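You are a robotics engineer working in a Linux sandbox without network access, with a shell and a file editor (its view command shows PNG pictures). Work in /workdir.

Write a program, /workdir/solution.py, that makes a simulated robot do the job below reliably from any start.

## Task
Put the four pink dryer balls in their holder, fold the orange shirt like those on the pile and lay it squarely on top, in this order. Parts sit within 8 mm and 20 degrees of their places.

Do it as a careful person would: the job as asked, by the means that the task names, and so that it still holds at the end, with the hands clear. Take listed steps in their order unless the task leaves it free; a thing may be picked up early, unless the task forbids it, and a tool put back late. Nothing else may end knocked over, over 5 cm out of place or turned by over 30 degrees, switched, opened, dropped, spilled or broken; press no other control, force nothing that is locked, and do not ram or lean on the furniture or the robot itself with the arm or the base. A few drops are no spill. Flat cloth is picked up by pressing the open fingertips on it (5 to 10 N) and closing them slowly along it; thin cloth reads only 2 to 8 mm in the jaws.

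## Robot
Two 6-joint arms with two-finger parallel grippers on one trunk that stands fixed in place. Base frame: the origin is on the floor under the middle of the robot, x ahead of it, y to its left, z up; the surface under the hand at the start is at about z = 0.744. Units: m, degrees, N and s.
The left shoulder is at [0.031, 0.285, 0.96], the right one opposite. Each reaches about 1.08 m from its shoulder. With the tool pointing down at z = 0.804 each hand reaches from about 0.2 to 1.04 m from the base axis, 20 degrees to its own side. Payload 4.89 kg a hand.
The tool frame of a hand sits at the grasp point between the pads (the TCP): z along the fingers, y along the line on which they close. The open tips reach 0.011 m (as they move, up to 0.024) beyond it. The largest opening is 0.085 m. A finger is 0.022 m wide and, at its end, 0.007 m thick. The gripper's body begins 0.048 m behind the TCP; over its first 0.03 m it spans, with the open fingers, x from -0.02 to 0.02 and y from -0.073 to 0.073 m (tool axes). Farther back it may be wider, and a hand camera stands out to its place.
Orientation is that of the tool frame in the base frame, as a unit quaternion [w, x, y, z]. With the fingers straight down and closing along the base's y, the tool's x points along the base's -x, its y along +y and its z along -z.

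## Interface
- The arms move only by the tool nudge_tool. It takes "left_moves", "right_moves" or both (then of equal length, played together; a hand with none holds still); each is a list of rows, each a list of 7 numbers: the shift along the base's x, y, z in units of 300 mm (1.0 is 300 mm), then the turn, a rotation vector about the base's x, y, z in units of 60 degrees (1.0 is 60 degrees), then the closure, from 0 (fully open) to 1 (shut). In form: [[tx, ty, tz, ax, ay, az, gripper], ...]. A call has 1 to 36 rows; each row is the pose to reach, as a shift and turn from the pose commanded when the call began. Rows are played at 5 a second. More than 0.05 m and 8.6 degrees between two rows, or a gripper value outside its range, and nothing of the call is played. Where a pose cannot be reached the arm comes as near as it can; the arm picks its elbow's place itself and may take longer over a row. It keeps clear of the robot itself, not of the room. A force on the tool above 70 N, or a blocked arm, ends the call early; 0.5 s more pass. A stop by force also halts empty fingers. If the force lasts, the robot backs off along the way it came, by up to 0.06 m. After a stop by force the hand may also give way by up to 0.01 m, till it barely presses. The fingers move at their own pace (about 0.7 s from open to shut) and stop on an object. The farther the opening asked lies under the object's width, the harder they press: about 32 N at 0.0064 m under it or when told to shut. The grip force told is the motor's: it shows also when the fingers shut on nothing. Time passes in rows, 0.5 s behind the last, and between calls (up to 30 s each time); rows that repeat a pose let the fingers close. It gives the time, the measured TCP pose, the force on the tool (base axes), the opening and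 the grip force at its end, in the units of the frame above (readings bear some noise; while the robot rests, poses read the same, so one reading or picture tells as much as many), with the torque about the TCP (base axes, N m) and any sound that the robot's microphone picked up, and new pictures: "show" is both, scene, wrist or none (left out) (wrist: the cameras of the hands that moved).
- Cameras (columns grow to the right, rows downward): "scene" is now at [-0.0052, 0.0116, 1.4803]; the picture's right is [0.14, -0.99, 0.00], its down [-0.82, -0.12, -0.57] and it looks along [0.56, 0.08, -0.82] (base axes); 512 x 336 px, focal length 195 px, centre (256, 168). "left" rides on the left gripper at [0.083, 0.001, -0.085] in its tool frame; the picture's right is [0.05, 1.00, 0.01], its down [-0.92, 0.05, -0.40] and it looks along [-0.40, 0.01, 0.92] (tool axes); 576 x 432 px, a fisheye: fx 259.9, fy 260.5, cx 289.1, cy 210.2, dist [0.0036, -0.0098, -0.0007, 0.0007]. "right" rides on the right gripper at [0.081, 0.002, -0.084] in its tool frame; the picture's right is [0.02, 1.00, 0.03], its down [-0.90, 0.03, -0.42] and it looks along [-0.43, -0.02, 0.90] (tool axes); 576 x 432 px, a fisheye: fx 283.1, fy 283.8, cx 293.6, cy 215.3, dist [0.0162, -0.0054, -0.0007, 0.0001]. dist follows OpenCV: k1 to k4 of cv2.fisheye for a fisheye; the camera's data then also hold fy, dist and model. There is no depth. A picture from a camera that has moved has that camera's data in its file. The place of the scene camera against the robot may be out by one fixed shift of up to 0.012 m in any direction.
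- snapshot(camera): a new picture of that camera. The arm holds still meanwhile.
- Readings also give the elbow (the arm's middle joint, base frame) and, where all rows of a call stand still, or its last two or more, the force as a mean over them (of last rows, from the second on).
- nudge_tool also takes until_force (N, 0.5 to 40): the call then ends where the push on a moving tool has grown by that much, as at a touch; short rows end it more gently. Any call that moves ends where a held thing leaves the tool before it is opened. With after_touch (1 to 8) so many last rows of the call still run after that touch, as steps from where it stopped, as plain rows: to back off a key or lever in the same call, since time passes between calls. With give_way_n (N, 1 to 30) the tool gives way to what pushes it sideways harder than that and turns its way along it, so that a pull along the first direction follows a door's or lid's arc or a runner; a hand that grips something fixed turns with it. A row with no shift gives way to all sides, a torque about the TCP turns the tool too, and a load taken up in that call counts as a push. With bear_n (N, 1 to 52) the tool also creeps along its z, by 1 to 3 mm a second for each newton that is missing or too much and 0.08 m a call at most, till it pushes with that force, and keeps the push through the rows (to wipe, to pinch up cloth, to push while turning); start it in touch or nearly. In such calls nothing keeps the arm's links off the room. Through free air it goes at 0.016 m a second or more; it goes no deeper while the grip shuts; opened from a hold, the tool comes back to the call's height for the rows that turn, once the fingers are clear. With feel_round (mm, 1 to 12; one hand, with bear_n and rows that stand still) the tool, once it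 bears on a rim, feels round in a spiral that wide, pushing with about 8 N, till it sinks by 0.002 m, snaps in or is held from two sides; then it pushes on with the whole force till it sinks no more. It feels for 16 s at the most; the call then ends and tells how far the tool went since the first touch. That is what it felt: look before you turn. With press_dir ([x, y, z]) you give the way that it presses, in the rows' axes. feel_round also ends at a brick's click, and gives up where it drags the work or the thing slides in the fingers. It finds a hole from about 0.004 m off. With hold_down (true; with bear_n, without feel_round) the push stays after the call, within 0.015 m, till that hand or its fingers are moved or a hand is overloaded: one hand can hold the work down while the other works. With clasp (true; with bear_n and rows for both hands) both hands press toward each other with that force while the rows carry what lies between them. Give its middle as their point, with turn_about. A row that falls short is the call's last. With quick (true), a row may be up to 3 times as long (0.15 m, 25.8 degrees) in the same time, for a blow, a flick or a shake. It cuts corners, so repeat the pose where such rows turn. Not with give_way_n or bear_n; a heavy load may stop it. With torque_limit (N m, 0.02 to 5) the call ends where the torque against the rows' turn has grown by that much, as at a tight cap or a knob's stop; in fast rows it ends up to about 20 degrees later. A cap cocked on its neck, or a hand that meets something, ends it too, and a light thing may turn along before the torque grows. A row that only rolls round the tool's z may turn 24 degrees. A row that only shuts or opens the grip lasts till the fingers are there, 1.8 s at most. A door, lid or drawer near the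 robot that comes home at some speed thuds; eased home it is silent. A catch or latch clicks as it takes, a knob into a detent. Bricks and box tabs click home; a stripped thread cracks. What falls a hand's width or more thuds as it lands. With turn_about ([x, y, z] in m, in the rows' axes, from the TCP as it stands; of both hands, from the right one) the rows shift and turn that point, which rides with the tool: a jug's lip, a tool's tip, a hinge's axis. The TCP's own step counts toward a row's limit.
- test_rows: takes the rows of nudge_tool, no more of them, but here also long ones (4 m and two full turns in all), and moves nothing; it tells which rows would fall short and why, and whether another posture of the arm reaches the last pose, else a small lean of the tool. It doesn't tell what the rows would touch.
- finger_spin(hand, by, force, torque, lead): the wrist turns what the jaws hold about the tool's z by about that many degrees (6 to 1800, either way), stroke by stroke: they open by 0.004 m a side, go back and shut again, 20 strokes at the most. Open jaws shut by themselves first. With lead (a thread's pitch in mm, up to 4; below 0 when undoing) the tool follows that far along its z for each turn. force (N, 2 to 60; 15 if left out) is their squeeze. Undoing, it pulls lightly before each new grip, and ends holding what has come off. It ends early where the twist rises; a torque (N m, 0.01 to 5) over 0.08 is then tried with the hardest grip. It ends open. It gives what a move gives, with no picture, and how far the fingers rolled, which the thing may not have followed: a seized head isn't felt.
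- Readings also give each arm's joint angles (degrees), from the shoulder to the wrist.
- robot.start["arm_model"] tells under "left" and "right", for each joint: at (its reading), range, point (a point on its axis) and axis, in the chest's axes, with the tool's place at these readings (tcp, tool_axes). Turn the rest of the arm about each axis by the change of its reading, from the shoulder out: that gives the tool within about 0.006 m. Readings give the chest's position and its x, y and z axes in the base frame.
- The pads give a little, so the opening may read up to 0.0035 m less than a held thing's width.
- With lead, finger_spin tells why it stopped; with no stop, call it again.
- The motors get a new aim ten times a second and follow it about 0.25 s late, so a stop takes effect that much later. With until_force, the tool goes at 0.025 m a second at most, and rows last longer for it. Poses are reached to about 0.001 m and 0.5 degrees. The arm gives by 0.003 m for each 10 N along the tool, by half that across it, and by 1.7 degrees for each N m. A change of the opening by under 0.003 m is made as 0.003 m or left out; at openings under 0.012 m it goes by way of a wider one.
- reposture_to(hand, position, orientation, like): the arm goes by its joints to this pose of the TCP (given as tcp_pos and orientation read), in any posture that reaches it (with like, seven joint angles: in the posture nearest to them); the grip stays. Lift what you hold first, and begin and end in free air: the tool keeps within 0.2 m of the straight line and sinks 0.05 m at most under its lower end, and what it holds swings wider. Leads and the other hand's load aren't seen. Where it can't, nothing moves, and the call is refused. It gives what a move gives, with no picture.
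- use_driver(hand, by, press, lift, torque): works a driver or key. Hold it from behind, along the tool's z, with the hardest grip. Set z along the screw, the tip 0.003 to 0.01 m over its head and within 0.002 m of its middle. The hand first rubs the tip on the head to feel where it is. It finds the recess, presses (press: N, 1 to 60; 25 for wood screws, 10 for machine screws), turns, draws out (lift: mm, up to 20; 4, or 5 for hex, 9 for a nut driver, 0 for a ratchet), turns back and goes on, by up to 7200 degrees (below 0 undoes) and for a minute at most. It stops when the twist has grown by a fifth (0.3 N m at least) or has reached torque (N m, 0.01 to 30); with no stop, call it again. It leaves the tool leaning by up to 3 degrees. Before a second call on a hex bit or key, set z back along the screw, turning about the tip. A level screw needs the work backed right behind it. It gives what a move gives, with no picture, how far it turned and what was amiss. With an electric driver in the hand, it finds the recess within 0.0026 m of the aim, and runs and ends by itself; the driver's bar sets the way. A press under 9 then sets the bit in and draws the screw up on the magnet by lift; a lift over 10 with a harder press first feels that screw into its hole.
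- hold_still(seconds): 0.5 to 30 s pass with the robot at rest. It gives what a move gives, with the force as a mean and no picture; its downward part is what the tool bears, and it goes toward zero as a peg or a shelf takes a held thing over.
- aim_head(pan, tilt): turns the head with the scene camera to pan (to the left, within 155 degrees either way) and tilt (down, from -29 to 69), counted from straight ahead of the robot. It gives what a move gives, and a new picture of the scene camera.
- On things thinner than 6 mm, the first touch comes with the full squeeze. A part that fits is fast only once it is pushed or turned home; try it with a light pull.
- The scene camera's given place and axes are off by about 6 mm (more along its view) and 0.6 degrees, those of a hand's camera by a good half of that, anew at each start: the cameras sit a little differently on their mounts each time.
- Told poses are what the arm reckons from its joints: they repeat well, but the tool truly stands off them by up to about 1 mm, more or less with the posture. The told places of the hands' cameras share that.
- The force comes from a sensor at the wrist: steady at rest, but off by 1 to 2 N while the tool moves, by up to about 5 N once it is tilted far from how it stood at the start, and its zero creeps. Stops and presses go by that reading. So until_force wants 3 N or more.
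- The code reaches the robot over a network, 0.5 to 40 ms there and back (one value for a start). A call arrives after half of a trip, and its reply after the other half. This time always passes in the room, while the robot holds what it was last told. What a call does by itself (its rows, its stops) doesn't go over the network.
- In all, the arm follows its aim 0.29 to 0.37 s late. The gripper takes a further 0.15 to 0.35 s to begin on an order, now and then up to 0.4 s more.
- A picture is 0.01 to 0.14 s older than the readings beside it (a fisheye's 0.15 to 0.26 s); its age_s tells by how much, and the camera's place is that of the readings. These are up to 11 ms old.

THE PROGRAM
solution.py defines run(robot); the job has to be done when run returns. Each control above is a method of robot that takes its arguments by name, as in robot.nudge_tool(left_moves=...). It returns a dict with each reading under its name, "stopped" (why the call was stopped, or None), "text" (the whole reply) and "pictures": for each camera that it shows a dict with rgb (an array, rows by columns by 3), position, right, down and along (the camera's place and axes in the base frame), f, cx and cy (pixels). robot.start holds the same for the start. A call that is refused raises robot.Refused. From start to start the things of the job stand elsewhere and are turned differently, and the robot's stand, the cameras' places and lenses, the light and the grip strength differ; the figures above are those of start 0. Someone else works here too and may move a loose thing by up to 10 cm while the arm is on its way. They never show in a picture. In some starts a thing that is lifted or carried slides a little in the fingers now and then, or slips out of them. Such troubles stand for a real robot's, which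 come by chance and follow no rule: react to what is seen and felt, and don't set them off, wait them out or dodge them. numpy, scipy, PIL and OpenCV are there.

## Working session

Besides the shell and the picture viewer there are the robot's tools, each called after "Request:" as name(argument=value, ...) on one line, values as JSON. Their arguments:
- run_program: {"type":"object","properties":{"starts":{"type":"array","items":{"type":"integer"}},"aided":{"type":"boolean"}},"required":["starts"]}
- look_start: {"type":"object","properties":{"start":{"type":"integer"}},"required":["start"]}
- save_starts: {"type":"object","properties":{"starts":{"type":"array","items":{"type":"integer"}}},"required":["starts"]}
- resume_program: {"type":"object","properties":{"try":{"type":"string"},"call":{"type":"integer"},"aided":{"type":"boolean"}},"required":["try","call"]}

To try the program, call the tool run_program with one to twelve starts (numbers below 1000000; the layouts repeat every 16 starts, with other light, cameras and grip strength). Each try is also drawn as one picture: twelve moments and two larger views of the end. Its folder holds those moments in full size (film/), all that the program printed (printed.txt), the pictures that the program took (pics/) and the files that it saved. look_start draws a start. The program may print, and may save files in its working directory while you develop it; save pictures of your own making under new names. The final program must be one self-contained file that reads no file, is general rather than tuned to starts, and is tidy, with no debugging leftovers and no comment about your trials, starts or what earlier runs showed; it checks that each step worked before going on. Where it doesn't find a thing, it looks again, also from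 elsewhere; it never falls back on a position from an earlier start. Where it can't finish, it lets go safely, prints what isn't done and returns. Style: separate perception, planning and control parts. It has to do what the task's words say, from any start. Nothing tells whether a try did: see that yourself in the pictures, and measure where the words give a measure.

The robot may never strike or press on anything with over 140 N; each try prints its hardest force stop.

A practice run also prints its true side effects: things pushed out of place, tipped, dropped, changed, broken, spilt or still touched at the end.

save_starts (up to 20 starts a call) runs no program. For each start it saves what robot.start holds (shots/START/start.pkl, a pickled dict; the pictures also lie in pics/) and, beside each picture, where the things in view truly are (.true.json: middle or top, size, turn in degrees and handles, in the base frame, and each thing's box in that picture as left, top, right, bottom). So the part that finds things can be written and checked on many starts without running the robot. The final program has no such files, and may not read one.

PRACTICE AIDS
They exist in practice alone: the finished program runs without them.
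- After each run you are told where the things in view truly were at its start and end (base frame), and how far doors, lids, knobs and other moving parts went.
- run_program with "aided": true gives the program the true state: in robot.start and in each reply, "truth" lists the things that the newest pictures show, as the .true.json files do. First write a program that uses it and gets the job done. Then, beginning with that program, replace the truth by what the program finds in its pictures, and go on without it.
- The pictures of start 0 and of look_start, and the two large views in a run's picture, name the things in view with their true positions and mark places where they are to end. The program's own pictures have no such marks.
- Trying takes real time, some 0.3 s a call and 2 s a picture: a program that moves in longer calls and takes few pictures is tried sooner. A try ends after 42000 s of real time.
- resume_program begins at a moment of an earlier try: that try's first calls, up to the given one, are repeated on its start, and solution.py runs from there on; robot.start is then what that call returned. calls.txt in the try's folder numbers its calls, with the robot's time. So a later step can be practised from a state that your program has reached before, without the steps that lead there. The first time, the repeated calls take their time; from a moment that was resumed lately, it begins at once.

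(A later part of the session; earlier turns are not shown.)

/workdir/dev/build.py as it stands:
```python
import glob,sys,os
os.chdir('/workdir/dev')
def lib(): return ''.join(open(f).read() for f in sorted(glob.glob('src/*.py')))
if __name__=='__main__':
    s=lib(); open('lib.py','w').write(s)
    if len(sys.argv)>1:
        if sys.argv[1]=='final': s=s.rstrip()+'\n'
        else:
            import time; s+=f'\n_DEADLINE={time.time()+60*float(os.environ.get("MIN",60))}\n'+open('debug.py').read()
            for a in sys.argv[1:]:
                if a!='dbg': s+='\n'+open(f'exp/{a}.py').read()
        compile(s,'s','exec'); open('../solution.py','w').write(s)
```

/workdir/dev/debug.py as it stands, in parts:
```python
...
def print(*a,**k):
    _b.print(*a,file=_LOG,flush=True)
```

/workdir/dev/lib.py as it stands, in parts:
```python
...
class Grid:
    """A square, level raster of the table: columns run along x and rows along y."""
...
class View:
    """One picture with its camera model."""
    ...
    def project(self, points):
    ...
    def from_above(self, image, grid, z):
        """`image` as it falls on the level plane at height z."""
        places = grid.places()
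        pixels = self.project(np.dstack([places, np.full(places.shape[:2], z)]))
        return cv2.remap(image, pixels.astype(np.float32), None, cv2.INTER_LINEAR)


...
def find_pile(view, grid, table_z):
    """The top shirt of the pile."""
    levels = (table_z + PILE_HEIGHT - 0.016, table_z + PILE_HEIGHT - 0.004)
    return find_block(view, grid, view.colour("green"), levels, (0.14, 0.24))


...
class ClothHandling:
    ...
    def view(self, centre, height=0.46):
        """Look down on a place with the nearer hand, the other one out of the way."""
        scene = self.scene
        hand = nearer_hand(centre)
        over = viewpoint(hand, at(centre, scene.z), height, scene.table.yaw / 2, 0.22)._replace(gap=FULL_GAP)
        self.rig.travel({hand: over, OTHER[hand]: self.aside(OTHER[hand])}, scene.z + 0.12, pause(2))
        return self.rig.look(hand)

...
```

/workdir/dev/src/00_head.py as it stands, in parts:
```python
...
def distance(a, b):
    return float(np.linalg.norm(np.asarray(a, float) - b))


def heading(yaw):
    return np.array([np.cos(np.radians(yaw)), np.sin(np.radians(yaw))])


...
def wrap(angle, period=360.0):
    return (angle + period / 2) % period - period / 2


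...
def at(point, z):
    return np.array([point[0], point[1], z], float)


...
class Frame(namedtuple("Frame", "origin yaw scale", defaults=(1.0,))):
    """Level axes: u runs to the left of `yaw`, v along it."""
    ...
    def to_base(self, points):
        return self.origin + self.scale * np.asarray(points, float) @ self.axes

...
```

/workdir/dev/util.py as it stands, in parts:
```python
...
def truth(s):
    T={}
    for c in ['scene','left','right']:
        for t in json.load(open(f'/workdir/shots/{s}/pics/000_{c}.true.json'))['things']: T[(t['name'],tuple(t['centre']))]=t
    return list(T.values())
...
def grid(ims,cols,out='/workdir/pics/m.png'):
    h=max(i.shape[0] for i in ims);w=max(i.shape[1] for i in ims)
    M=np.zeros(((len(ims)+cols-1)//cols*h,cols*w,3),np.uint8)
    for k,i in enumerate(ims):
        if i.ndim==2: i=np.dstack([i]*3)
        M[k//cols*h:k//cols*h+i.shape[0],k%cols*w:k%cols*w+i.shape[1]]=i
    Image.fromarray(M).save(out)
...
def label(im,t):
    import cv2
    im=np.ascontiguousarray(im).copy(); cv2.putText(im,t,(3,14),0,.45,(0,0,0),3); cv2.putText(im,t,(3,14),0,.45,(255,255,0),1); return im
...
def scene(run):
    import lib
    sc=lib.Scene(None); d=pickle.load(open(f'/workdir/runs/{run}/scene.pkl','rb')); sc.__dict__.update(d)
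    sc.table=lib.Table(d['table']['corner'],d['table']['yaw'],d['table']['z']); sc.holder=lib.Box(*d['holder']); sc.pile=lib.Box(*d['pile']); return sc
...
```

```bash
cd /workdir/dev; cat exp/pre.py exp/e5.py debug.py util.py sheet.py tops.py ed.py; ls /workdir/runs; ls /workdir/runs/007_start8
```

```text
import os
START=int(os.getcwd().split('start')[-1].split('_')[0]) if 'start' in os.getcwd() else -1
def _save(sc): _pickle.dump({k:(v.__dict__ if k=='table' else tuple(v) if isinstance(v,Box) else v) for k,v in sc.__dict__.items() if k!='rig'},open('scene.pkl','wb'))
def _restore(rig,run):
    sc=Scene(rig); d=_pickle.load(open(f'/workdir/runs/{run}/scene.pkl','rb')); sc.__dict__.update(d)
    sc.table=Table(d['table']['corner'],d['table']['yaw'],d['table']['z']); sc.holder=Box(*d['holder']); sc.pile=Box(*d['pile']); return sc
def _begin(robot):
    robot=_Spy(robot); rig=Rig(robot); sc=Scene(rig)
    sc.survey(); BallStowing(rig,sc).run(); _save(sc); print('BALLS DONE',robot.n); return robot,rig,sc
def _mirror(P):
    P=np.array(P,float); return np.vstack([P,P[::-1]*[-1,1]])
VAR={0:'AZ',2:'AC',3:'C',4:'C',5:'B',6:'AZ',7:'AC',8:'AZ',9:'C',10:'CZ',13:'B',15:'CZ'}.get(START,'C')
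def run(robot):
    try: _run(robot)
    except Stuck as e: print('STUCK',e)
def _run(robot):
    robot,rig,sc=_begin(robot)
    U=Unfolding(rig,sc)
    tr=plan_trail(sc.table,sc.room,'left')
    rig.face(at(tr.start,sc.z+0.2))
    U.grab_heap(tr.holder); height=0.6
    for i in range(3):
        L=U.hang(tr,height); height=0.8
        U.take_lowest_point(tr,L,OTHER[tr.holder] if L>0.64 else tr.holder)
        if L>0.64: break
    F=U.lay_by_cuffs()
    S=U.silhouette(F.to_base([0,.1]),0.4); F=find_hem(S,F.yaw)
    if F is None: raise Stuck('no hem')
    corner=lambda S,F,sd,ins=0.012: S.outermost(np.array([sd,1])@F.axes,ins,F.to_base(HEM_CORNER*[sd,1]),0.06)
    P={h:corner(S,F,SIDE[h])-0.004*SIDE[h]*F.axes[0] for h in HANDS}
    gap=0.04 if START%2 else 0.03
    U.pinch({h:(P[h],F.yaw) for h in HANDS},gap)
    half=distance(P['left'],P['right'])/2-gap/2+0.006
    w=0.42 if VAR[0]=='A' else 0.26
    G=plan_frame(sc.table,sc.room,mirrored([(.2,-.23),(.14,.21)]),mirrored([(.26,-.3),(w,0),(.18,.22)]),[(.11,.185,0),(.11,-.3,.48)])
    both=U.pair(F._replace(scale=1)); a=both(half,0.17,0.1); b=both(half,0.14,0.42)
    both=U.pair(G)
    rig.move(Leg(a),Leg(b,0.3),Leg(both(half,-0.1,0.52)),Leg(both(half,-0.3,0.5)),pause(3))
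    _shirt(robot,'hemhang')
    rig.move(Leg(both(half,-0.3,0.46)),Leg(both(half,0.12,0.04)),Leg(both(half,0.175,0.012),0.15),Leg(both(half,0.185,0.002),SLOW))
    U.release(HANDS,gap,3)
    def look(F,h=0.46):
        S=U.silhouette(F.to_base([0,-0.02]),h); _shirt(robot,'look'); return S
    S=look(G); F=find_hem(S,G.yaw)
    if F is None: raise Stuck('no hem')
    U.view(F.to_base([0,-.12]),0.22)
    def cuff(S,F,sd):
        loc=F.to_local(S.places); d=np.linalg.norm(loc-[0,0.1],axis=1)*(loc[:,0]*sd>0.03)
        end=S.places[d.argmax()]; ne=np.linalg.norm(S.places-end,axis=1)<0.08
        tip=S.places[ne&(d>d.max()-0.045)].mean(0); inner=S.places[np.linalg.norm(S.places-tip,axis=1)<0.07].mean(0)
        return tip,yaw_of(tip-inner)
    if VAR[0]=='B':
        P={h:S.outermost(-F.axes[1],0.012,F.to_base([SIDE[h]*0.115,-0.115]),0.012) for h in HANDS}
        U.pinch({h:(P[h],F.yaw) for h in HANDS},gap)
        half=distance(P['left'],P['right'])/2-gap/2+0.006
        both=U.pair(F._replace(scale=1))
        rig.move(Leg(both(half,-0.1,0.1)),Leg(both(half,0.05,0.36)),Leg(both(half,0.17,0.38)),pause(3))
        _shirt(robot,'shhang')
        rig.move(Leg(both(half,0.17,0.34)),Leg(both(half,-0.13,0.04)),Leg(both(half,-0.185,0.012),0.15),Leg(both(half,-0.195,0.002),SLOW))
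        U.release(HANDS,gap,3); look(F); return
    if VAR[0]=='A':
        C={h:cuff(S,F,SIDE[h]) for h in HANDS}
        U.pinch({h:(C[h][0],C[h][1]) for h in HANDS},0.04)
        def both(u,v,z,sw): return {h:U.held(h,F.to_base([SIDE[h]*u,v]),z,SIDE[h]*sw) for h in HANDS}
        sw=-60 if START in(0,2,8) else 100
        rig.move(Leg(both(0.19,-0.12,0.12,0)),Leg(both(0.22,0,0.16,sw*.6)),Leg(both(0.32,0.02,0.07,sw)),Leg(both(0.36,0.03,0.015,sw),SLOW),Leg(both(0.355,0.03,0.003,sw),SLOW))
        U.release(HANDS,0.04,3)
        S=look(F); F=find_hem(S,F.yaw) or F
    for sd in (1,-1):
        T=lambda u,v:F.to_base([sd*u,v])
        tip,yaw=cuff(S,F,sd)
        if VAR[-1]=='Z':
            mid=tip-0.12*heading(yaw); mid=S.places[np.linalg.norm(S.places-mid,axis=1)<0.04].mean(0)
            h=nearer_hand(mid,T(-.06,0)); U.pinch({h:(mid,yaw+90)},0.04)
            sw=0 if VAR[0]=='A' else -sd*60
            path=[(*np.abs(F.to_local(mid))*[1,-1]-[.02,0],0.05,0),(0.13,-0.04,0.12,sw*.6),(0.04,-0.03,0.125,sw),(-0.03,-0.03,0.07,sw),(-0.055,-0.03,0.015,sw)]
        else:
            h=nearer_hand(tip,T(-.16,0)); U.pinch({h:(tip,yaw)},0.04)
            sw=-sd*70 if VAR[0]=='A' else 0
            u0,v0=F.to_local(tip)*[sd,1]
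            path=[(.8*u0+.02,.75*v0,0.1,0),(0.09,-0.02,0.21,0),(-0.07,0.01,0.17,sw*.3),(-0.16,0.02,0.04,sw*.5),(-0.1,0.06,0.07,sw),(-0.02,0.12,0.015,sw)]
        rig.move(*[Leg({h:U.held(h,T(u,v),z,s)}) for u,v,z,s in path]); U.release([h],0.035)
        S=look(F,0.42)
    for sd in (1,-1):
        T=lambda u,v:F.to_base([sd*u,v])
        p=corner(S,F,sd,0.01); h=nearer_hand(p); U.pinch({h:(p,F.yaw)},0.03)
        rig.move(*[Leg({h:U.held(h,T(u,v),z)},SLOW) for u,v,z in [(0.095,0.18,0.025),(0.06,0.175,0.03),(0.035,0.175,0.01)]]); U.release([h],0.025)
        S=look(F,0.36)
    loc=F.to_local(S.places)
    P={h:S.outermost(np.array([SIDE[h],-1])@F.axes,0.015,F.to_base([SIDE[h]*0.07,-0.13]),0.03) for h in HANDS}
    rots={h:tool_axes(F.yaw-90*SIDE[h],22) for h in HANDS}
    poses=lambda z,g:{h:tips_pose(at(P[h],sc.z+z),rots[h],g) for h in HANDS}
    rig.travel(poses(0.04,0.04),sc.z+.12,Leg(poses(0.0015,0.04),0.07),pause(1),Leg(poses(0.0015,0),rows=3))
    half=distance(P['left'],P['right'])/2
    both=lambda v,z:{h:leaned(h,at(F.to_base([SIDE[h]*half/F.scale,v]),sc.z+z),rots[h]) for h in HANDS}
    rig.move(*[Leg(both(v,z),0.18) for v,z in [(-0.11,0.05),(-0.05,0.115),(0.02,0.135),(0.1,0.11),(0.145,0.055),(0.16,0.02)]])
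    U.release(HANDS,0.035); U.view(F.to_base([0,.1]),0.28); _shirt(robot,'packet')
# ---- development logging (not part of the final program)
import time as _time, pickle as _pickle, sys as _sys
_T0=_time.time()
class _Spy:
    def __init__(s,r):
        s._r=r; s.n=0; s.start=r.start; s.Refused=r.Refused; s.truth=r.start.get('truth'); s.t=r.start.get('t',0); s.log=[]; s.shirt=None; s.cpu=_time.process_time()
    def __getattr__(s,name):
        f=getattr(s._r,name)
        def g(**kw):
            cpu=_time.process_time()-s.cpu
            if _time.time()>_DEADLINE: raise SystemExit('development deadline')
            r=f(**kw); s.n+=1
            fr=_sys._getframe(1); who=[]
            while fr and len(who)<3:
                if fr.f_code.co_name not in('_play','move','<genexpr>','<listcomp>','look','travel','_go','g'): who.append(fr.f_code.co_name)
                fr=fr.f_back
            who='<'.join(who)
            if 't' in r:
                hs=[h for h in HANDS if h+'_moves' in kw]
                print(f"[{s.n}] {who} rows={len(kw[hs[0]+'_moves']) if hs else name}{'q' if kw.get('quick') else ''} dt={r['t']-s.t:.1f} t={r['t']:.1f} real={_time.time()-_T0:.0f}"+(f" cpu={cpu:.1f}" if cpu>.15 else ''),
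                      *[f"{h[0]}:{np.round(r[h+'_tcp_pos'],3).tolist()} F{r[h+'_wrist_force']} g{r[h+'_finger_gap']*1000:.1f}".replace(', ',',') for h in hs], 'STOP '+str(r['stopped']) if r['stopped'] else '',flush=True)
                extra=[l for l in r['text'].split('\n') if not l.startswith(('t:','left_','right_','chest','head pan','left joints','right joints'))]
                if extra: print('     TEXT',' | '.join(extra)[:400])
                s.t=r['t']
            if r.get('truth'):
                s.truth=r['truth']
                for t in s.truth:
                    if 'orange' in t['name']: s.shirt=t
            for c,p in (r.get('pictures') or {}).items():
                _pickle.dump({'pic':p,'truth':r.get('truth'),'who':who},open(f'v{s.n:03d}_{c}.pkl','wb'))
            s.cpu=_time.process_time()
            return r
        return g
def _shirt(robot,tag=''):
    robot.snapshot(camera='scene'); t=robot.shirt
    if t: print('   SHIRT',tag,robot.n,{k:t.get(k) for k in('centre','top_z','own_corners','neck','lies_open')},flush=True)
    return t
import builtins as _b
_LOG=open('log.txt','w')
def print(*a,**k):
    _b.print(*a,file=_LOG,flush=True)
import json,numpy as np,pickle
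from PIL import Image
def load(path):
    path=path.replace('.png','')
    d=json.load(open(path+'.json')); d['rgb']=np.array(Image.open(path+'.png').convert('RGB')); return d
def truth(s):
    T={}
    for c in ['scene','left','right']:
        for t in json.load(open(f'/workdir/shots/{s}/pics/000_{c}.true.json'))['things']: T[(t['name'],tuple(t['centre']))]=t
    return list(T.values())
def start(s): return pickle.load(open(f'/workdir/shots/{s}/start.pkl','rb'))
def grid(ims,cols,out='/workdir/pics/m.png'):
    h=max(i.shape[0] for i in ims);w=max(i.shape[1] for i in ims)
    M=np.zeros(((len(ims)+cols-1)//cols*h,cols*w,3),np.uint8)
    for k,i in enumerate(ims):
        if i.ndim==2: i=np.dstack([i]*3)
        M[k//cols*h:k//cols*h+i.shape[0],k%cols*w:k%cols*w+i.shape[1]]=i
    Image.fromarray(M).save(out)
import glob
def pk(run,pat='*'):
    return sorted(glob.glob(f'/workdir/runs/{run}/v{pat}.pkl'))
def pv(f): return pickle.load(open(f,'rb'))
def label(im,t):
    import cv2
    im=np.ascontiguousarray(im).copy(); cv2.putText(im,t,(3,14),0,.45,(0,0,0),3); cv2.putText(im,t,(3,14),0,.45,(255,255,0),1); return im
def up(im): return np.ascontiguousarray(np.swapaxes(im,0,1)[::-1,::-1])
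def scene(run):
    import lib
    sc=lib.Scene(None); d=pickle.load(open(f'/workdir/runs/{run}/scene.pkl','rb')); sc.__dict__.update(d)
    sc.table=lib.Table(d['table']['corner'],d['table']['yaw'],d['table']['z']); sc.holder=lib.Box(*d['holder']); sc.pile=lib.Box(*d['pile']); return sc
def shirt(d):
    r=[t for t in d['truth'] or [] if 'orange' in t['name']]; return r[0] if r else None
def inframe(v,F,z,u0,u1,v0,v1,cell,lines=0.05):
    "picture in the shirt's axes: hem up, +u left"
    import cv2
    U,V=np.meshgrid(np.arange(u1,u0,-cell),np.arange(v1,v0,-cell)); P=F._replace(scale=1).to_base(np.dstack([U,V]))
    im=cv2.remap(v.rgb,v.project(np.dstack([P,np.full(U.shape,z)])).astype(np.float32),None,cv2.INTER_CUBIC)
    im=np.clip(im*(225/max(np.percentile(im[...,0],60),40)),0,255).astype(np.uint8)
    px=lambda p:np.round((np.array([u1,v1])-p)/cell).astype(int)
    if lines:
        for a in np.arange(-.5,.5,lines):
            for b in np.arange(-.5,.5,lines): cv2.circle(im,tuple(px(np.array([a,b])).tolist()),2 if abs(a)<1e-6 or abs(b)<1e-6 else 1,(0,0,255),-1)
    return im,px
def views(r): return [f for f in pk(r) if 'scene' not in f and pv(f)['who'].startswith('view<')]
"sheet.py out-scale cols first-call cams run..."
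import sys,cv2; from util import *
sc=float(sys.argv[1]); cols=int(sys.argv[2]); who=sys.argv[3].split(','); ims=[]
for r in sys.argv[4:]:
    k=0
    for f in pk(r):
        d=pv(f); tag=d['who']+' '+f
        if any(all(x in tag for x in w.split('+')) for w in who):
            im=d['pic']['rgb']; 
            if 'scene' not in f: im=im[::-1,::-1]
            ims.append(label(cv2.resize(im,None,fx=sc,fy=sc,interpolation=cv2.INTER_AREA),r.split('start')[-1]+' '+f.split('/')[-1][1:-4])); k+=1
    if len(sys.argv)>5 and k>cols//2:
        while len(ims)%cols: ims.append(ims[-1]*0)
grid(ims,cols)
"tops.py cell halfwidth halfheight first:last run... : top views, one row per run"
import sys,cv2; from util import *; from lib import *
cell,hw,hh=map(float,sys.argv[1:4]); sl=slice(*[int(x) if x else None for x in sys.argv[4].split(':')]); rows=[]
for r in sys.argv[5:]:
    sc=scene(r); ims=[]
    fs=[f for f in pk(r) if 'scene' not in f and pv(f)['who'].startswith('view<')][sl]
    for f in fs:
        d=pv(f); v=View(d['pic']); S=Silhouette(v,sc.table,v.pos[:2],sc.z+.004)
        if not S.area: continue
        c=(S.places.min(0)+S.places.max(0))/2; H=max(hw,hh); G=Grid(c,H,cell); im=v.from_above(v.rgb,G,sc.z+.004); t=shirt(d)
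        if t:
            for i,p in enumerate(t['own_corners']+[t['neck']]): cv2.circle(im,tuple(G.to_cells(p[:2]).astype(int).tolist()),3,[(255,0,0),(0,200,0),(0,0,255),(0,0,0),(255,255,255)][i],1)
        im=up(im); a,b=int((H-hh)/cell),int((H-hw)/cell); im=im[a:len(im)-a,b:len(im)-b]
        im=np.clip(im*(225/np.percentile(im[...,0],60)),0,255).astype(np.uint8)
        ims.append(label(im,r.split('start')[-1]+' '+f.split('/')[-1][1:6]))
    rows.append(ims)
n=max(map(len,rows)); w=int(2*hw/cell); per=max(1,1700//(n*w))
grid([i for r in rows if r for i in r+[r[0]*0]*(n-len(r))],n*per)
def rep(f,a,b,n=1):
    f='/workdir/dev/'+f; s=open(f).read(); assert s.count(a)>=1,(f,a); assert n==0 or s.count(a)==n,(f,a,s.count(a)); open(f,'w').write(s.replace(a,b))
def between(f,a,b,new):
    f='/workdir/dev/'+f; s=open(f).read(); i=s.index(a); j=s.index(b,i+1) if b else len(s); open(f,'w').write(s[:i]+new+s[j:])
002_start1
003_start0
004_start0
004_start1
004_start15
005_start0
005_start1
005_start10
005_start12
005_start15
005_start2
005_start3
005_start4
005_start5
005_start6
005_start7
005_start8
006_start0
006_start1
006_start11
006_start13
006_start14
006_start15
006_start2
006_start3
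006_start4
006_start5
006_start6
006_start9
007_start0
007_start10
007_start13
007_start15
007_start2
007_start3
007_start4
007_start5
007_start6
007_start7
007_start8
007_start9
calls.txt
film
film.png
log.txt
pics
printed.txt
scene.pkl
solution.py
v002_scene.pkl
v003_left.pkl
v004_right.pkl
v009_right.pkl
v011_right.pkl
v016_right.pkl
v018_right.pkl
v023_right.pkl
v025_right.pkl
v027_right.pkl
v032_right.pkl
v034_right.pkl
v039_right.pkl
v041_right.pkl
v043_right.pkl
v048_right.pkl
v050_right.pkl
v055_right.pkl
v057_right.pkl
v059_right.pkl
v064_right.pkl
v066_right.pkl
v071_right.pkl
v073_right.pkl
v074_scene.pkl
v077_scene.pkl
v081_left.pkl
v084_scene.pkl
v087_right.pkl
v094_left.pkl
v097_scene.pkl
v101_left.pkl
v102_scene.pkl
v104_left.pkl
v109_left.pkl
v110_scene.pkl
v115_left.pkl
v116_scene.pkl
v121_left.pkl
v122_scene.pkl
v127_left.pkl
v128_scene.pkl
v133_left.pkl
v134_scene.pkl
v139_left.pkl
v140_scene.pkl
```

```bash
cd /workdir/dev; python3 tops.py 0.002 0.42 0.3 1:9 007_start8; python3 - <<'E'
from PIL import Image
import numpy as np
im=np.array(Image.open('/workdir/pics/m.png')); print(im.shape)
w=420; ims=[im[:,i*w:(i+1)*w] for i in range(im.shape[1]//w)]
from util import *
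grid(ims,4)
for t in truth(0):
    if 'shirt' in t['name']: print(t)
E
```

```text
(300, 3360, 3)
{'name': 'orange toddler shirt', 'centre': [0.428, 0.218, 0.768], 'corners': [[0.515, 0.177, 0.772], [0.489, 0.307, 0.761], [0.33, 0.27, 0.75], [0.379, 0.143, 0.769]], 'top_z': 0.815, 'own_corners': [[0.349, 0.179, 0.746], [0.334, 0.252, 0.747], [0.42, 0.305, 0.747], [0.494, 0.202, 0.745]], 'lies_open': 0.2, 'neck': [0.468, 0.296, 0.76], 'box': [544, 4, 611, 131]}
{'name': 'folded toddler shirt', 'centre': [0.486, -0.468, 0.804], 'corners': [[0.611, -0.456, 0.815], [0.483, -0.341, 0.815], [0.373, -0.455, 0.816], [0.486, -0.591, 0.815]], 'top_z': 0.817, 'box': [67, -69, 272, 152]}
{'name': 'folded toddler shirt', 'centre': [0.491, -0.464, 0.78], 'corners': [[0.615, -0.45, 0.79], [0.485, -0.337, 0.79], [0.377, -0.452, 0.791], [0.493, -0.587, 0.79]], 'top_z': 0.792, 'box': [178, 18, 272, 139]}
{'name': 'folded toddler shirt', 'centre': [0.482, -0.465, 0.756], 'corners': [[0.608, -0.456, 0.766], [0.482, -0.338, 0.767], [0.369, -0.448, 0.767], [0.478, -0.588, 0.767]], 'top_z': 0.768, 'box': [157, -53, 278, 66]}
```

View /workdir/pics/m.png

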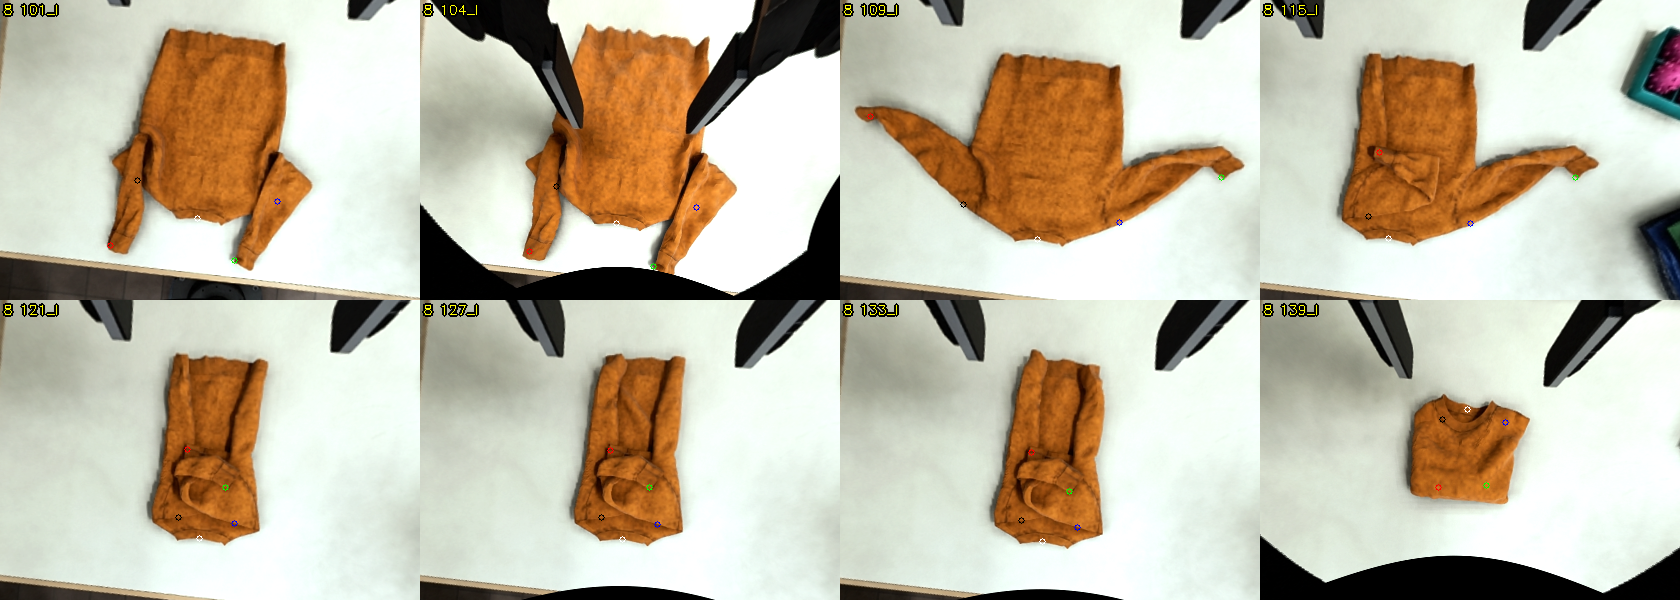

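View /workdir/runs/007_start8/film.png

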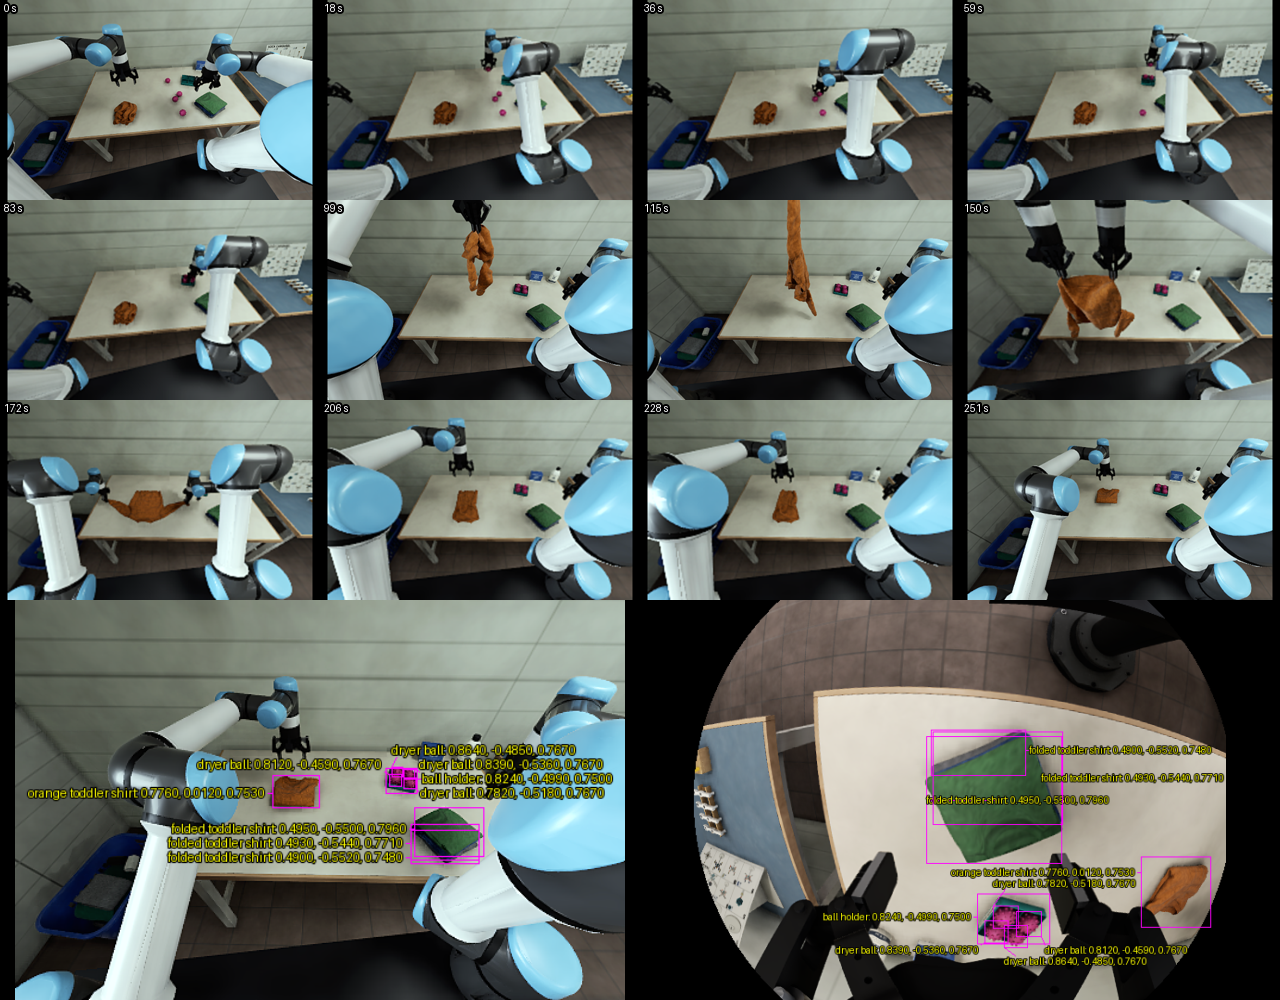

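```bash
cd /workdir/dev; python3 build.py; cat > t3.py <<'E'
import cv2,glob; from util import *; from lib import *
ims=[];seen=set()
for r in sorted(glob.glob('/workdir/runs/00[567]_*')):
    r=r.split('/')[-1]; s=int(r.split('start')[1])
    if s in seen: continue
    try: sc=scene(r)
    except Exception as e: continue
    seen.add(s); best=None
    for f in pk(r,'*right'):
        v=View(pv(f)['pic']); c=at(sc.pile.centre,sc.z+.07)
        px=v.project(c+np.array([[.12,0,0],[-.12,0,0],[0,.12,0],[0,-.12,0]]))
        if px.min()<0 or px[:,0].max()>576 or px[:,1].max()>300: continue
        d=distance(v.pos,c)
        if best is None or d<best[0]: best=(d,v)
    if best is None: continue
    v=best[1]; G=Grid(sc.pile.centre,.14,.001); im=up(v.from_above(v.rgb,G,sc.z+.072))
    im=np.clip(im*(130/np.median(im[100:180,100:180,1])),0,255).astype(np.uint8)
    ims.append(label(im,f'{s} d={best[0]:.2f}'))
grid(ims,6)
E
python3 t3.py
```

```text
(no output)
```

View /workdir/pics/m.png

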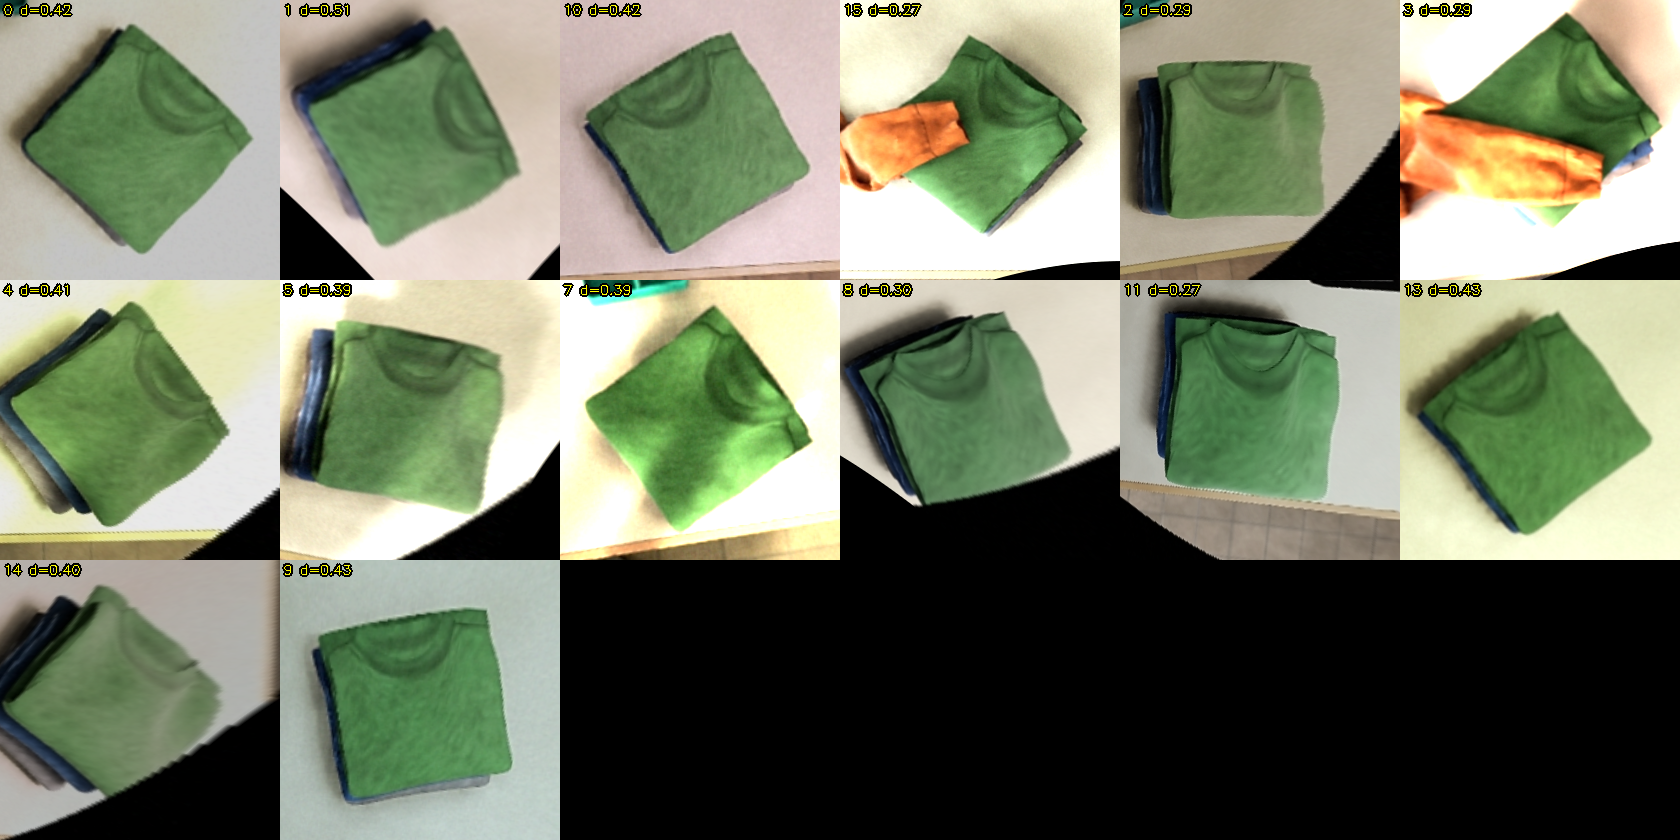

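```bash
cd /workdir/dev; cat > t4.py <<'E'
import cv2,glob; from util import *; from lib import *
def collar_contrast(view, z, middle, yaw, dbg=False):
    light = np.log(cv2.GaussianBlur(view.rgb.astype(np.float32).sum(2), (0, 0), 0.7) + 20)
    angles = np.radians(np.arange(-55, 56, 5))
    depths = np.arange(0.024, 0.068, 0.002)[:, None]
    arcs = np.dstack([(depths + 0.007) * np.sin(angles), -depths * np.cos(angles)])
    best = -np.inf
    for shift in Grid((0,0),0.016,0.004).places().reshape(-1,2)+0.002:
        places = Frame(middle, yaw).to_base(arcs + shift)
        pixels = view.project(np.dstack([places, np.full(places.shape[:2], z)]))
        rings = cv2.remap(light, pixels.astype(np.float32), None, cv2.INTER_LINEAR)
        step = rings[14:18].mean(0) - rings[8:13].mean(0)
        s=np.percentile(step,30)
        if s>best: best=s; prof=np.median(rings,1); sh=shift
    if dbg: print(np.round((prof-prof[-1])*100).astype(int),sh)
    return best
if __name__=='__main__':
  for r in sorted(glob.glob('/workdir/runs/00[567]_*')):
    r=r.split('/')[-1]; s=int(r.split('start')[1])
    try: sc=scene(r)
    except Exception as e: continue
    best=None
    for f in pk(r,'0[0-6]*right'):
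        v=View(pv(f)['pic']); c=at(sc.pile.centre,sc.z+.07)
        px=v.project(c+np.array([[.12,0,0],[-.12,0,0],[0,.12,0],[0,-.12,0]]))
        if px.min()<0 or px[:,0].max()>576 or px[:,1].max()>300: continue
        d=distance(v.pos,c)
        if (best is None or d<best[0]):
            p=find_pile(v,Grid(sc.pile.centre,.25,.001),sc.z)
            if p: best=(d,v,p)
    if best is None: continue
    d,v,p=best
    S=[(collar_contrast(v,sc.z+.07,p.centre+p.size[k%2]/2*heading(p.yaw+90*k),p.yaw+90*k),wrap(p.yaw+90*k),k) for k in range(4)]
    S.sort(reverse=True); k=S[0][2]
    print(r,round(d,2),round(S[0][1]),np.round([x[0] for x in S],3),p.size.round(3),end=' '); collar_contrast(v,sc.z+.07,p.centre+p.size[k%2]/2*heading(p.yaw+90*k),p.yaw+90*k,True)
E
python3 t4.py | cut -c1-170 | grep start
```

```text
005_start0 0.42 -42 [ 0.183  0.015  0.015 -0.002] [0.17 0.17] [ -3  -1  -5  -8 -12 -14 -16 -19 -21 -26 -27 -23 -18  -8  -2  -1  -1   0
005_start1 0.51 -62 [ 0.227  0.009 -0.001 -0.008] [0.164 0.163] [ -9  -5  -6  -8 -14 -18 -18 -20 -26 -29 -30 -26 -17  -8  -2  -1   1   0
005_start10 0.42 31 [ 0.239  0.016 -0.015 -0.016] [0.171 0.169] [ -6  -2  -6 -11 -15 -15 -18 -21 -27 -32 -34 -30 -22  -8  -1  -2  -1   0
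005_start15 0.49 -41 [ 0.203  0.032 -0.012 -0.031] [0.168 0.17 ] [-14 -11 -14 -19 -20 -24 -24 -28 -33 -37 -42 -38 -30 -19 -13 -12 -11 -11
005_start2 0.29 2 [ 0.175  0.019  0.    -0.012] [0.159 0.155] [ -7  -6  -6  -7 -10 -13 -13 -15 -20 -24 -25 -23 -16  -5  -3  -2  -1  -2
005_start3 0.42 -60 [ 0.221  0.054  0.023 -0.047] [0.167 0.174] [  8   9  11   6  -7 -23 -26 -28 -33 -37 -40 -39 -31 -18  -7  -3  -3  -2
005_start4 0.43 -53 [ 0.27   0.029 -0.028 -0.032] [0.173 0.17 ] [ -4  -1  -2 -15 -23 -25 -29 -33 -38 -40 -39 -27 -12  -3  -2  -2   0   0
005_start5 0.45 -12 [0.204 0.067 0.047 0.042] [0.171 0.168] [  9  10   9   7   0 -11 -19 -26 -32 -33 -31 -29 -24 -18 -12  -6  -1   1
005_start7 0.39 -53 [ 0.304  0.003 -0.037 -0.106] [0.17  0.173] [-20 -18 -19 -31 -41 -42 -40 -42 -45 -54 -58 -59 -53 -24  -3  -4  -6  -3
005_start8 0.3 25 [ 0.062 -0.002 -0.005 -0.02 ] [0.174 0.16 ] [-13 -15 -22 -24 -21 -18 -20 -23 -26 -26 -26 -30 -31 -23  -6  -5  -3  -2
006_start0 0.42 -42 [ 0.183  0.015  0.015 -0.002] [0.17 0.17] [ -3  -1  -5  -8 -12 -14 -16 -19 -21 -26 -27 -23 -18  -8  -2  -1  -1   0
006_start1 0.51 -62 [ 0.231  0.007  0.001 -0.011] [0.164 0.164] [-10  -7  -6  -8 -14 -20 -19 -21 -25 -29 -30 -26 -19  -8  -2   0   0   1
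006_start11 0.27 -5 [ 0.039  0.01   0.003 -0.009] [0.169 0.174] [-20 -17 -13 -11  -7  -9 -12 -12 -14 -20 -22 -18 -13  -9  -5  -5  -6  -6
006_start13 0.43 38 [ 0.061  0.008 -0.003 -0.013] [0.175 0.168] [-40 -23  -3   3   8   7   5   0  -5  -5  -4  -5  -5   2   7   8   6   4
006_start14 0.44 -42 [ 0.163  0.017  0.002 -0.015] [0.169 0.172] [  1   1  -4  -7  -9 -13 -16 -21 -21 -23 -22 -15  -7  -3  -1  -1   0  -1
006_start15 0.49 -41 [ 0.193  0.032 -0.009 -0.033] [0.168 0.17 ] [-11  -8 -12 -19 -20 -24 -25 -28 -32 -36 -43 -39 -32 -19 -13 -11 -11 -10
006_start2 0.29 2 [ 0.176  0.025 -0.004 -0.004] [0.159 0.154] [-10  -7  -6  -4  -9 -12 -13 -16 -18 -23 -25 -24 -16  -5  -3  -1  -1   0
006_start3 0.42 -60 [ 0.223  0.053  0.024 -0.042] [0.166 0.174] [  7   8  10   5  -8 -24 -26 -29 -33 -38 -40 -40 -33 -19  -7  -3  -3  -2
006_start4 0.43 -54 [ 0.271  0.024 -0.029 -0.034] [0.171 0.172] [ -2   1  -3 -14 -22 -23 -25 -31 -36 -38 -39 -30 -15  -2   0  -1   0   1
006_start5 0.45 -12 [0.205 0.068 0.046 0.041] [0.171 0.168] [  9  10  10   7  -1 -12 -19 -26 -32 -33 -31 -29 -24 -17 -12  -6   0   1
006_start9 0.43 10 [ 0.229  0.018  0.001 -0.013] [0.172 0.173] [ -3  -2  -4  -9 -15 -15 -18 -21 -27 -30 -31 -28 -20  -8  -1   0   0  -1
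007_start0 0.42 -42 [0.185 0.015 0.013 0.003] [0.17 0.17] [ -2  -3  -5  -9 -12 -14 -17 -19 -22 -26 -27 -22 -16  -7  -1   0   0  -1
007_start10 0.42 31 [ 0.242  0.017 -0.011 -0.012] [0.171 0.17 ] [ -6  -3  -6 -12 -16 -16 -18 -22 -27 -32 -34 -31 -23  -9  -2  -1  -2   0
007_start13 0.43 37 [ 0.058  0.008 -0.002 -0.011] [0.174 0.167] [-31 -20  -2   5   8   9   6   1  -2  -3  -5  -2   0   4   4   5   9   8
007_start15 0.49 -41 [ 0.193  0.032 -0.009 -0.033] [0.168 0.17 ] [-11  -8 -12 -19 -20 -24 -25 -28 -32 -36 -43 -39 -32 -19 -13 -11 -11 -10
007_start2 0.29 2 [ 0.177  0.012  0.002 -0.012] [0.159 0.153] [ -7  -6  -6  -7 -10 -12 -13 -15 -20 -24 -25 -23 -15  -5  -3  -2   0  -1
007_start3 0.42 -60 [ 0.234  0.056  0.022 -0.043] [0.166 0.173] [  8  10   9   3 -11 -24 -27 -30 -34 -38 -40 -39 -30 -16  -5  -3  -2  -2
007_start4 0.43 -53 [ 0.268  0.027 -0.026 -0.028] [0.172 0.17 ] [ -4  -1  -2 -14 -21 -24 -28 -33 -37 -40 -39 -28 -12  -3  -1  -2  -1   0
007_start5 0.45 -12 [0.208 0.068 0.051 0.045] [0.172 0.168] [  6   7   8   3  -1 -11 -18 -26 -31 -32 -32 -30 -26 -19 -13  -7  -1   0
007_start7 0.39 -53 [ 0.303  0.004 -0.039 -0.103] [0.17  0.173] [-19 -17 -18 -30 -40 -43 -41 -43 -45 -53 -58 -59 -51 -27  -7  -4  -5  -4
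007_start8 0.29 24 [ 0.073  0.    -0.003 -0.013] [0.173 0.161] [-10 -14 -21 -27 -20 -17 -19 -23 -25 -26 -29 -33 -33 -26  -8  -4  -3  -2
007_start9 0.43 11 [ 0.229  0.017  0.001 -0.013] [0.172 0.173] [ -3  -2  -4  -9 -15 -15 -18 -21 -26 -30 -31 -29 -20  -9  -1   0   0  -1
```

```bash
cd /workdir/dev; sed -n '116,126p' ../runs/007_start8/calls.txt | cut -c1-150; grep -n "^\[1[123]" ../runs/007_start8/log.txt | cut -c1-200; nproc; free -g
```

```text
116 193.5 s snapshot
117 199.0 s nudge_tool
118 201.9 s nudge_tool
119 203.3 s nudge_tool
120 206.4 s nudge_tool
121 206.4 s snapshot
122 206.5 s snapshot
123 210.8 s nudge_tool
124 212.7 s nudge_tool
125 214.5 s nudge_tool
126 216.4 s nudge_tool
8:[12] _pick<_stow<run rows=4 dt=1.5 t=14.5 real=14 r:[0.857,-0.296,0.772] F[0.3,0.3,0.1] g78.3 
9:[13] _pick<_stow<run rows=2 dt=2.1 t=16.6 real=15 r:[0.857,-0.296,0.772] F[0.0,0.3,1.6] g53.2 
87:[111] pinch<_run<run rows=14q dt=9.2 t=186.6 real=1376 l:[0.726,0.273,0.762] F[-0.2,-0.3,3.5] g4.2 r:[0.42,-0.58,1.036] F[-0.2,0.5,-0.2] g85.1 
88:[112] _run<run<<module> rows=11 dt=2.8 t=189.4 real=1437 l:[0.641,-0.027,0.775] F[0.3,-0.1,0.6] g4.2 
89:[113] release<_run<run rows=4 dt=1.5 t=190.9 real=1457 l:[0.641,-0.027,0.834] F[0.0,0.1,-0.3] g35.3 
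90:[114] view<silhouette<_run rows=6q dt=2.5 t=193.4 real=1458 l:[0.647,0.028,1.071] F[-0.2,-0.2,-0.1] g85.1 r:[0.42,-0.58,1.036] F[-0.4,-0.1,0.1] g85.1 
92:[117] pinch<_run<run rows=17q dt=5.6 t=199.0 real=1529 l:[0.42,0.581,1.036] F[0.4,-0.2,0.0] g85.1 r:[0.673,-0.228,0.764] F[-0.3,-0.6,6.8] g4.9 
93:[118] _run<run<<module> rows=11 dt=2.9 t=201.9 real=1600 r:[0.653,0.082,0.776] F[-0.3,0.0,0.3] g4.9 
94:[119] release<_run<run rows=4 dt=1.4 t=203.3 real=1635 r:[0.653,0.082,0.836] F[0.0,0.1,-0.7] g35.0 
95:[120] view<silhouette<_run rows=12q dt=3.1 t=206.4 real=1639 l:[0.647,0.028,1.071] F[0.2,0.0,0.0] g85.1 r:[0.42,-0.581,1.036] F[-0.2,-0.2,-0.2] g85.1 
97:[123] pinch<_run<run rows=13q dt=4.4 t=210.8 real=1690 l:[0.869,0.084,0.764] F[1.2,-1.1,4.3] g4.2 r:[0.42,-0.581,1.036] F[0.0,0.0,-0.4] g85.1 
98:[124] _run<run<<module> rows=6 dt=1.9 t=212.7 real=1722 l:[0.855,0.04,0.771] F[0.0,0.3,0.5] g3.4 
99:[125] release<_run<run rows=4 dt=1.8 t=214.5 real=1750 l:[0.855,0.04,0.83] F[0.0,-0.1,-0.8] g24.7 
100:[126] view<silhouette<_run rows=6q dt=1.9 t=216.4 real=1756 l:[0.66,0.027,1.011] F[0.3,0.2,0.0] g85.1 r:[0.42,-0.581,1.036] F[-0.9,0.5,-0.1] g85.1 
102:[129] pinch<_run<run rows=18q dt=5.2 t=221.6 real=1812 l:[0.42,0.581,1.036] F[0.9,-0.3,0.0] g85.1 r:[0.866,-0.068,0.764] F[-0.4,1.7,5.7] g2.7 
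103:[130] _run<run<<module> rows=6 dt=1.9 t=223.5 real=1847 r:[0.847,-0.03,0.77] F[0.1,-0.3,0.5] g2.7 
104:[131] release<_run<run rows=4 dt=1.8 t=225.3 real=1870 r:[0.847,-0.031,0.83] F[-0.3,0.4,-0.9] g24.7 
105:[132] view<silhouette<_run rows=12q dt=3.1 t=228.4 real=1873 l:[0.66,0.026,1.011] F[0.0,-0.3,-0.1] g85.1 r:[0.42,-0.581,1.035] F[-0.3,0.4,0.0] g85.1 
107:[135] _run<run<<module> rows=16q dt=14.2 t=242.6 real=2084 l:[0.557,0.131,0.765] F[2.2,-0.7,3.5] g5.3 r:[0.54,-0.066,0.764] F[-1.9,1.2,0.6] g4.6 
108:[136] _run<run<<module> rows=15 dt=3.7 t=246.3 real=2147 l:[0.847,0.105,0.782] F[1.1,-1.1,0.0] g4.9 r:[0.826,-0.092,0.783] F[-2.4,1.6,0.0] g4.6 
109:[137] release<_run<run rows=4 dt=1.4 t=247.7 real=2170 l:[0.849,0.121,0.84] F[1.4,-0.4,0.2] g35.0 r:[0.824,-0.107,0.839] F[-2.0,1.1,-0.8] g35.3 
110:[138] view<_run<run rows=11q dt=2.9 t=250.6 real=2181 l:[0.797,0.012,0.931] F[0.5,-0.4,-0.3] g84.7 r:[0.419,-0.58,1.036] F[0.1,-0.1,0.2] g85.1 
2
               total        used        free      shared  buff/cache   available
Mem:               3           0           2           0           0           3
Swap:              0           0           0
```

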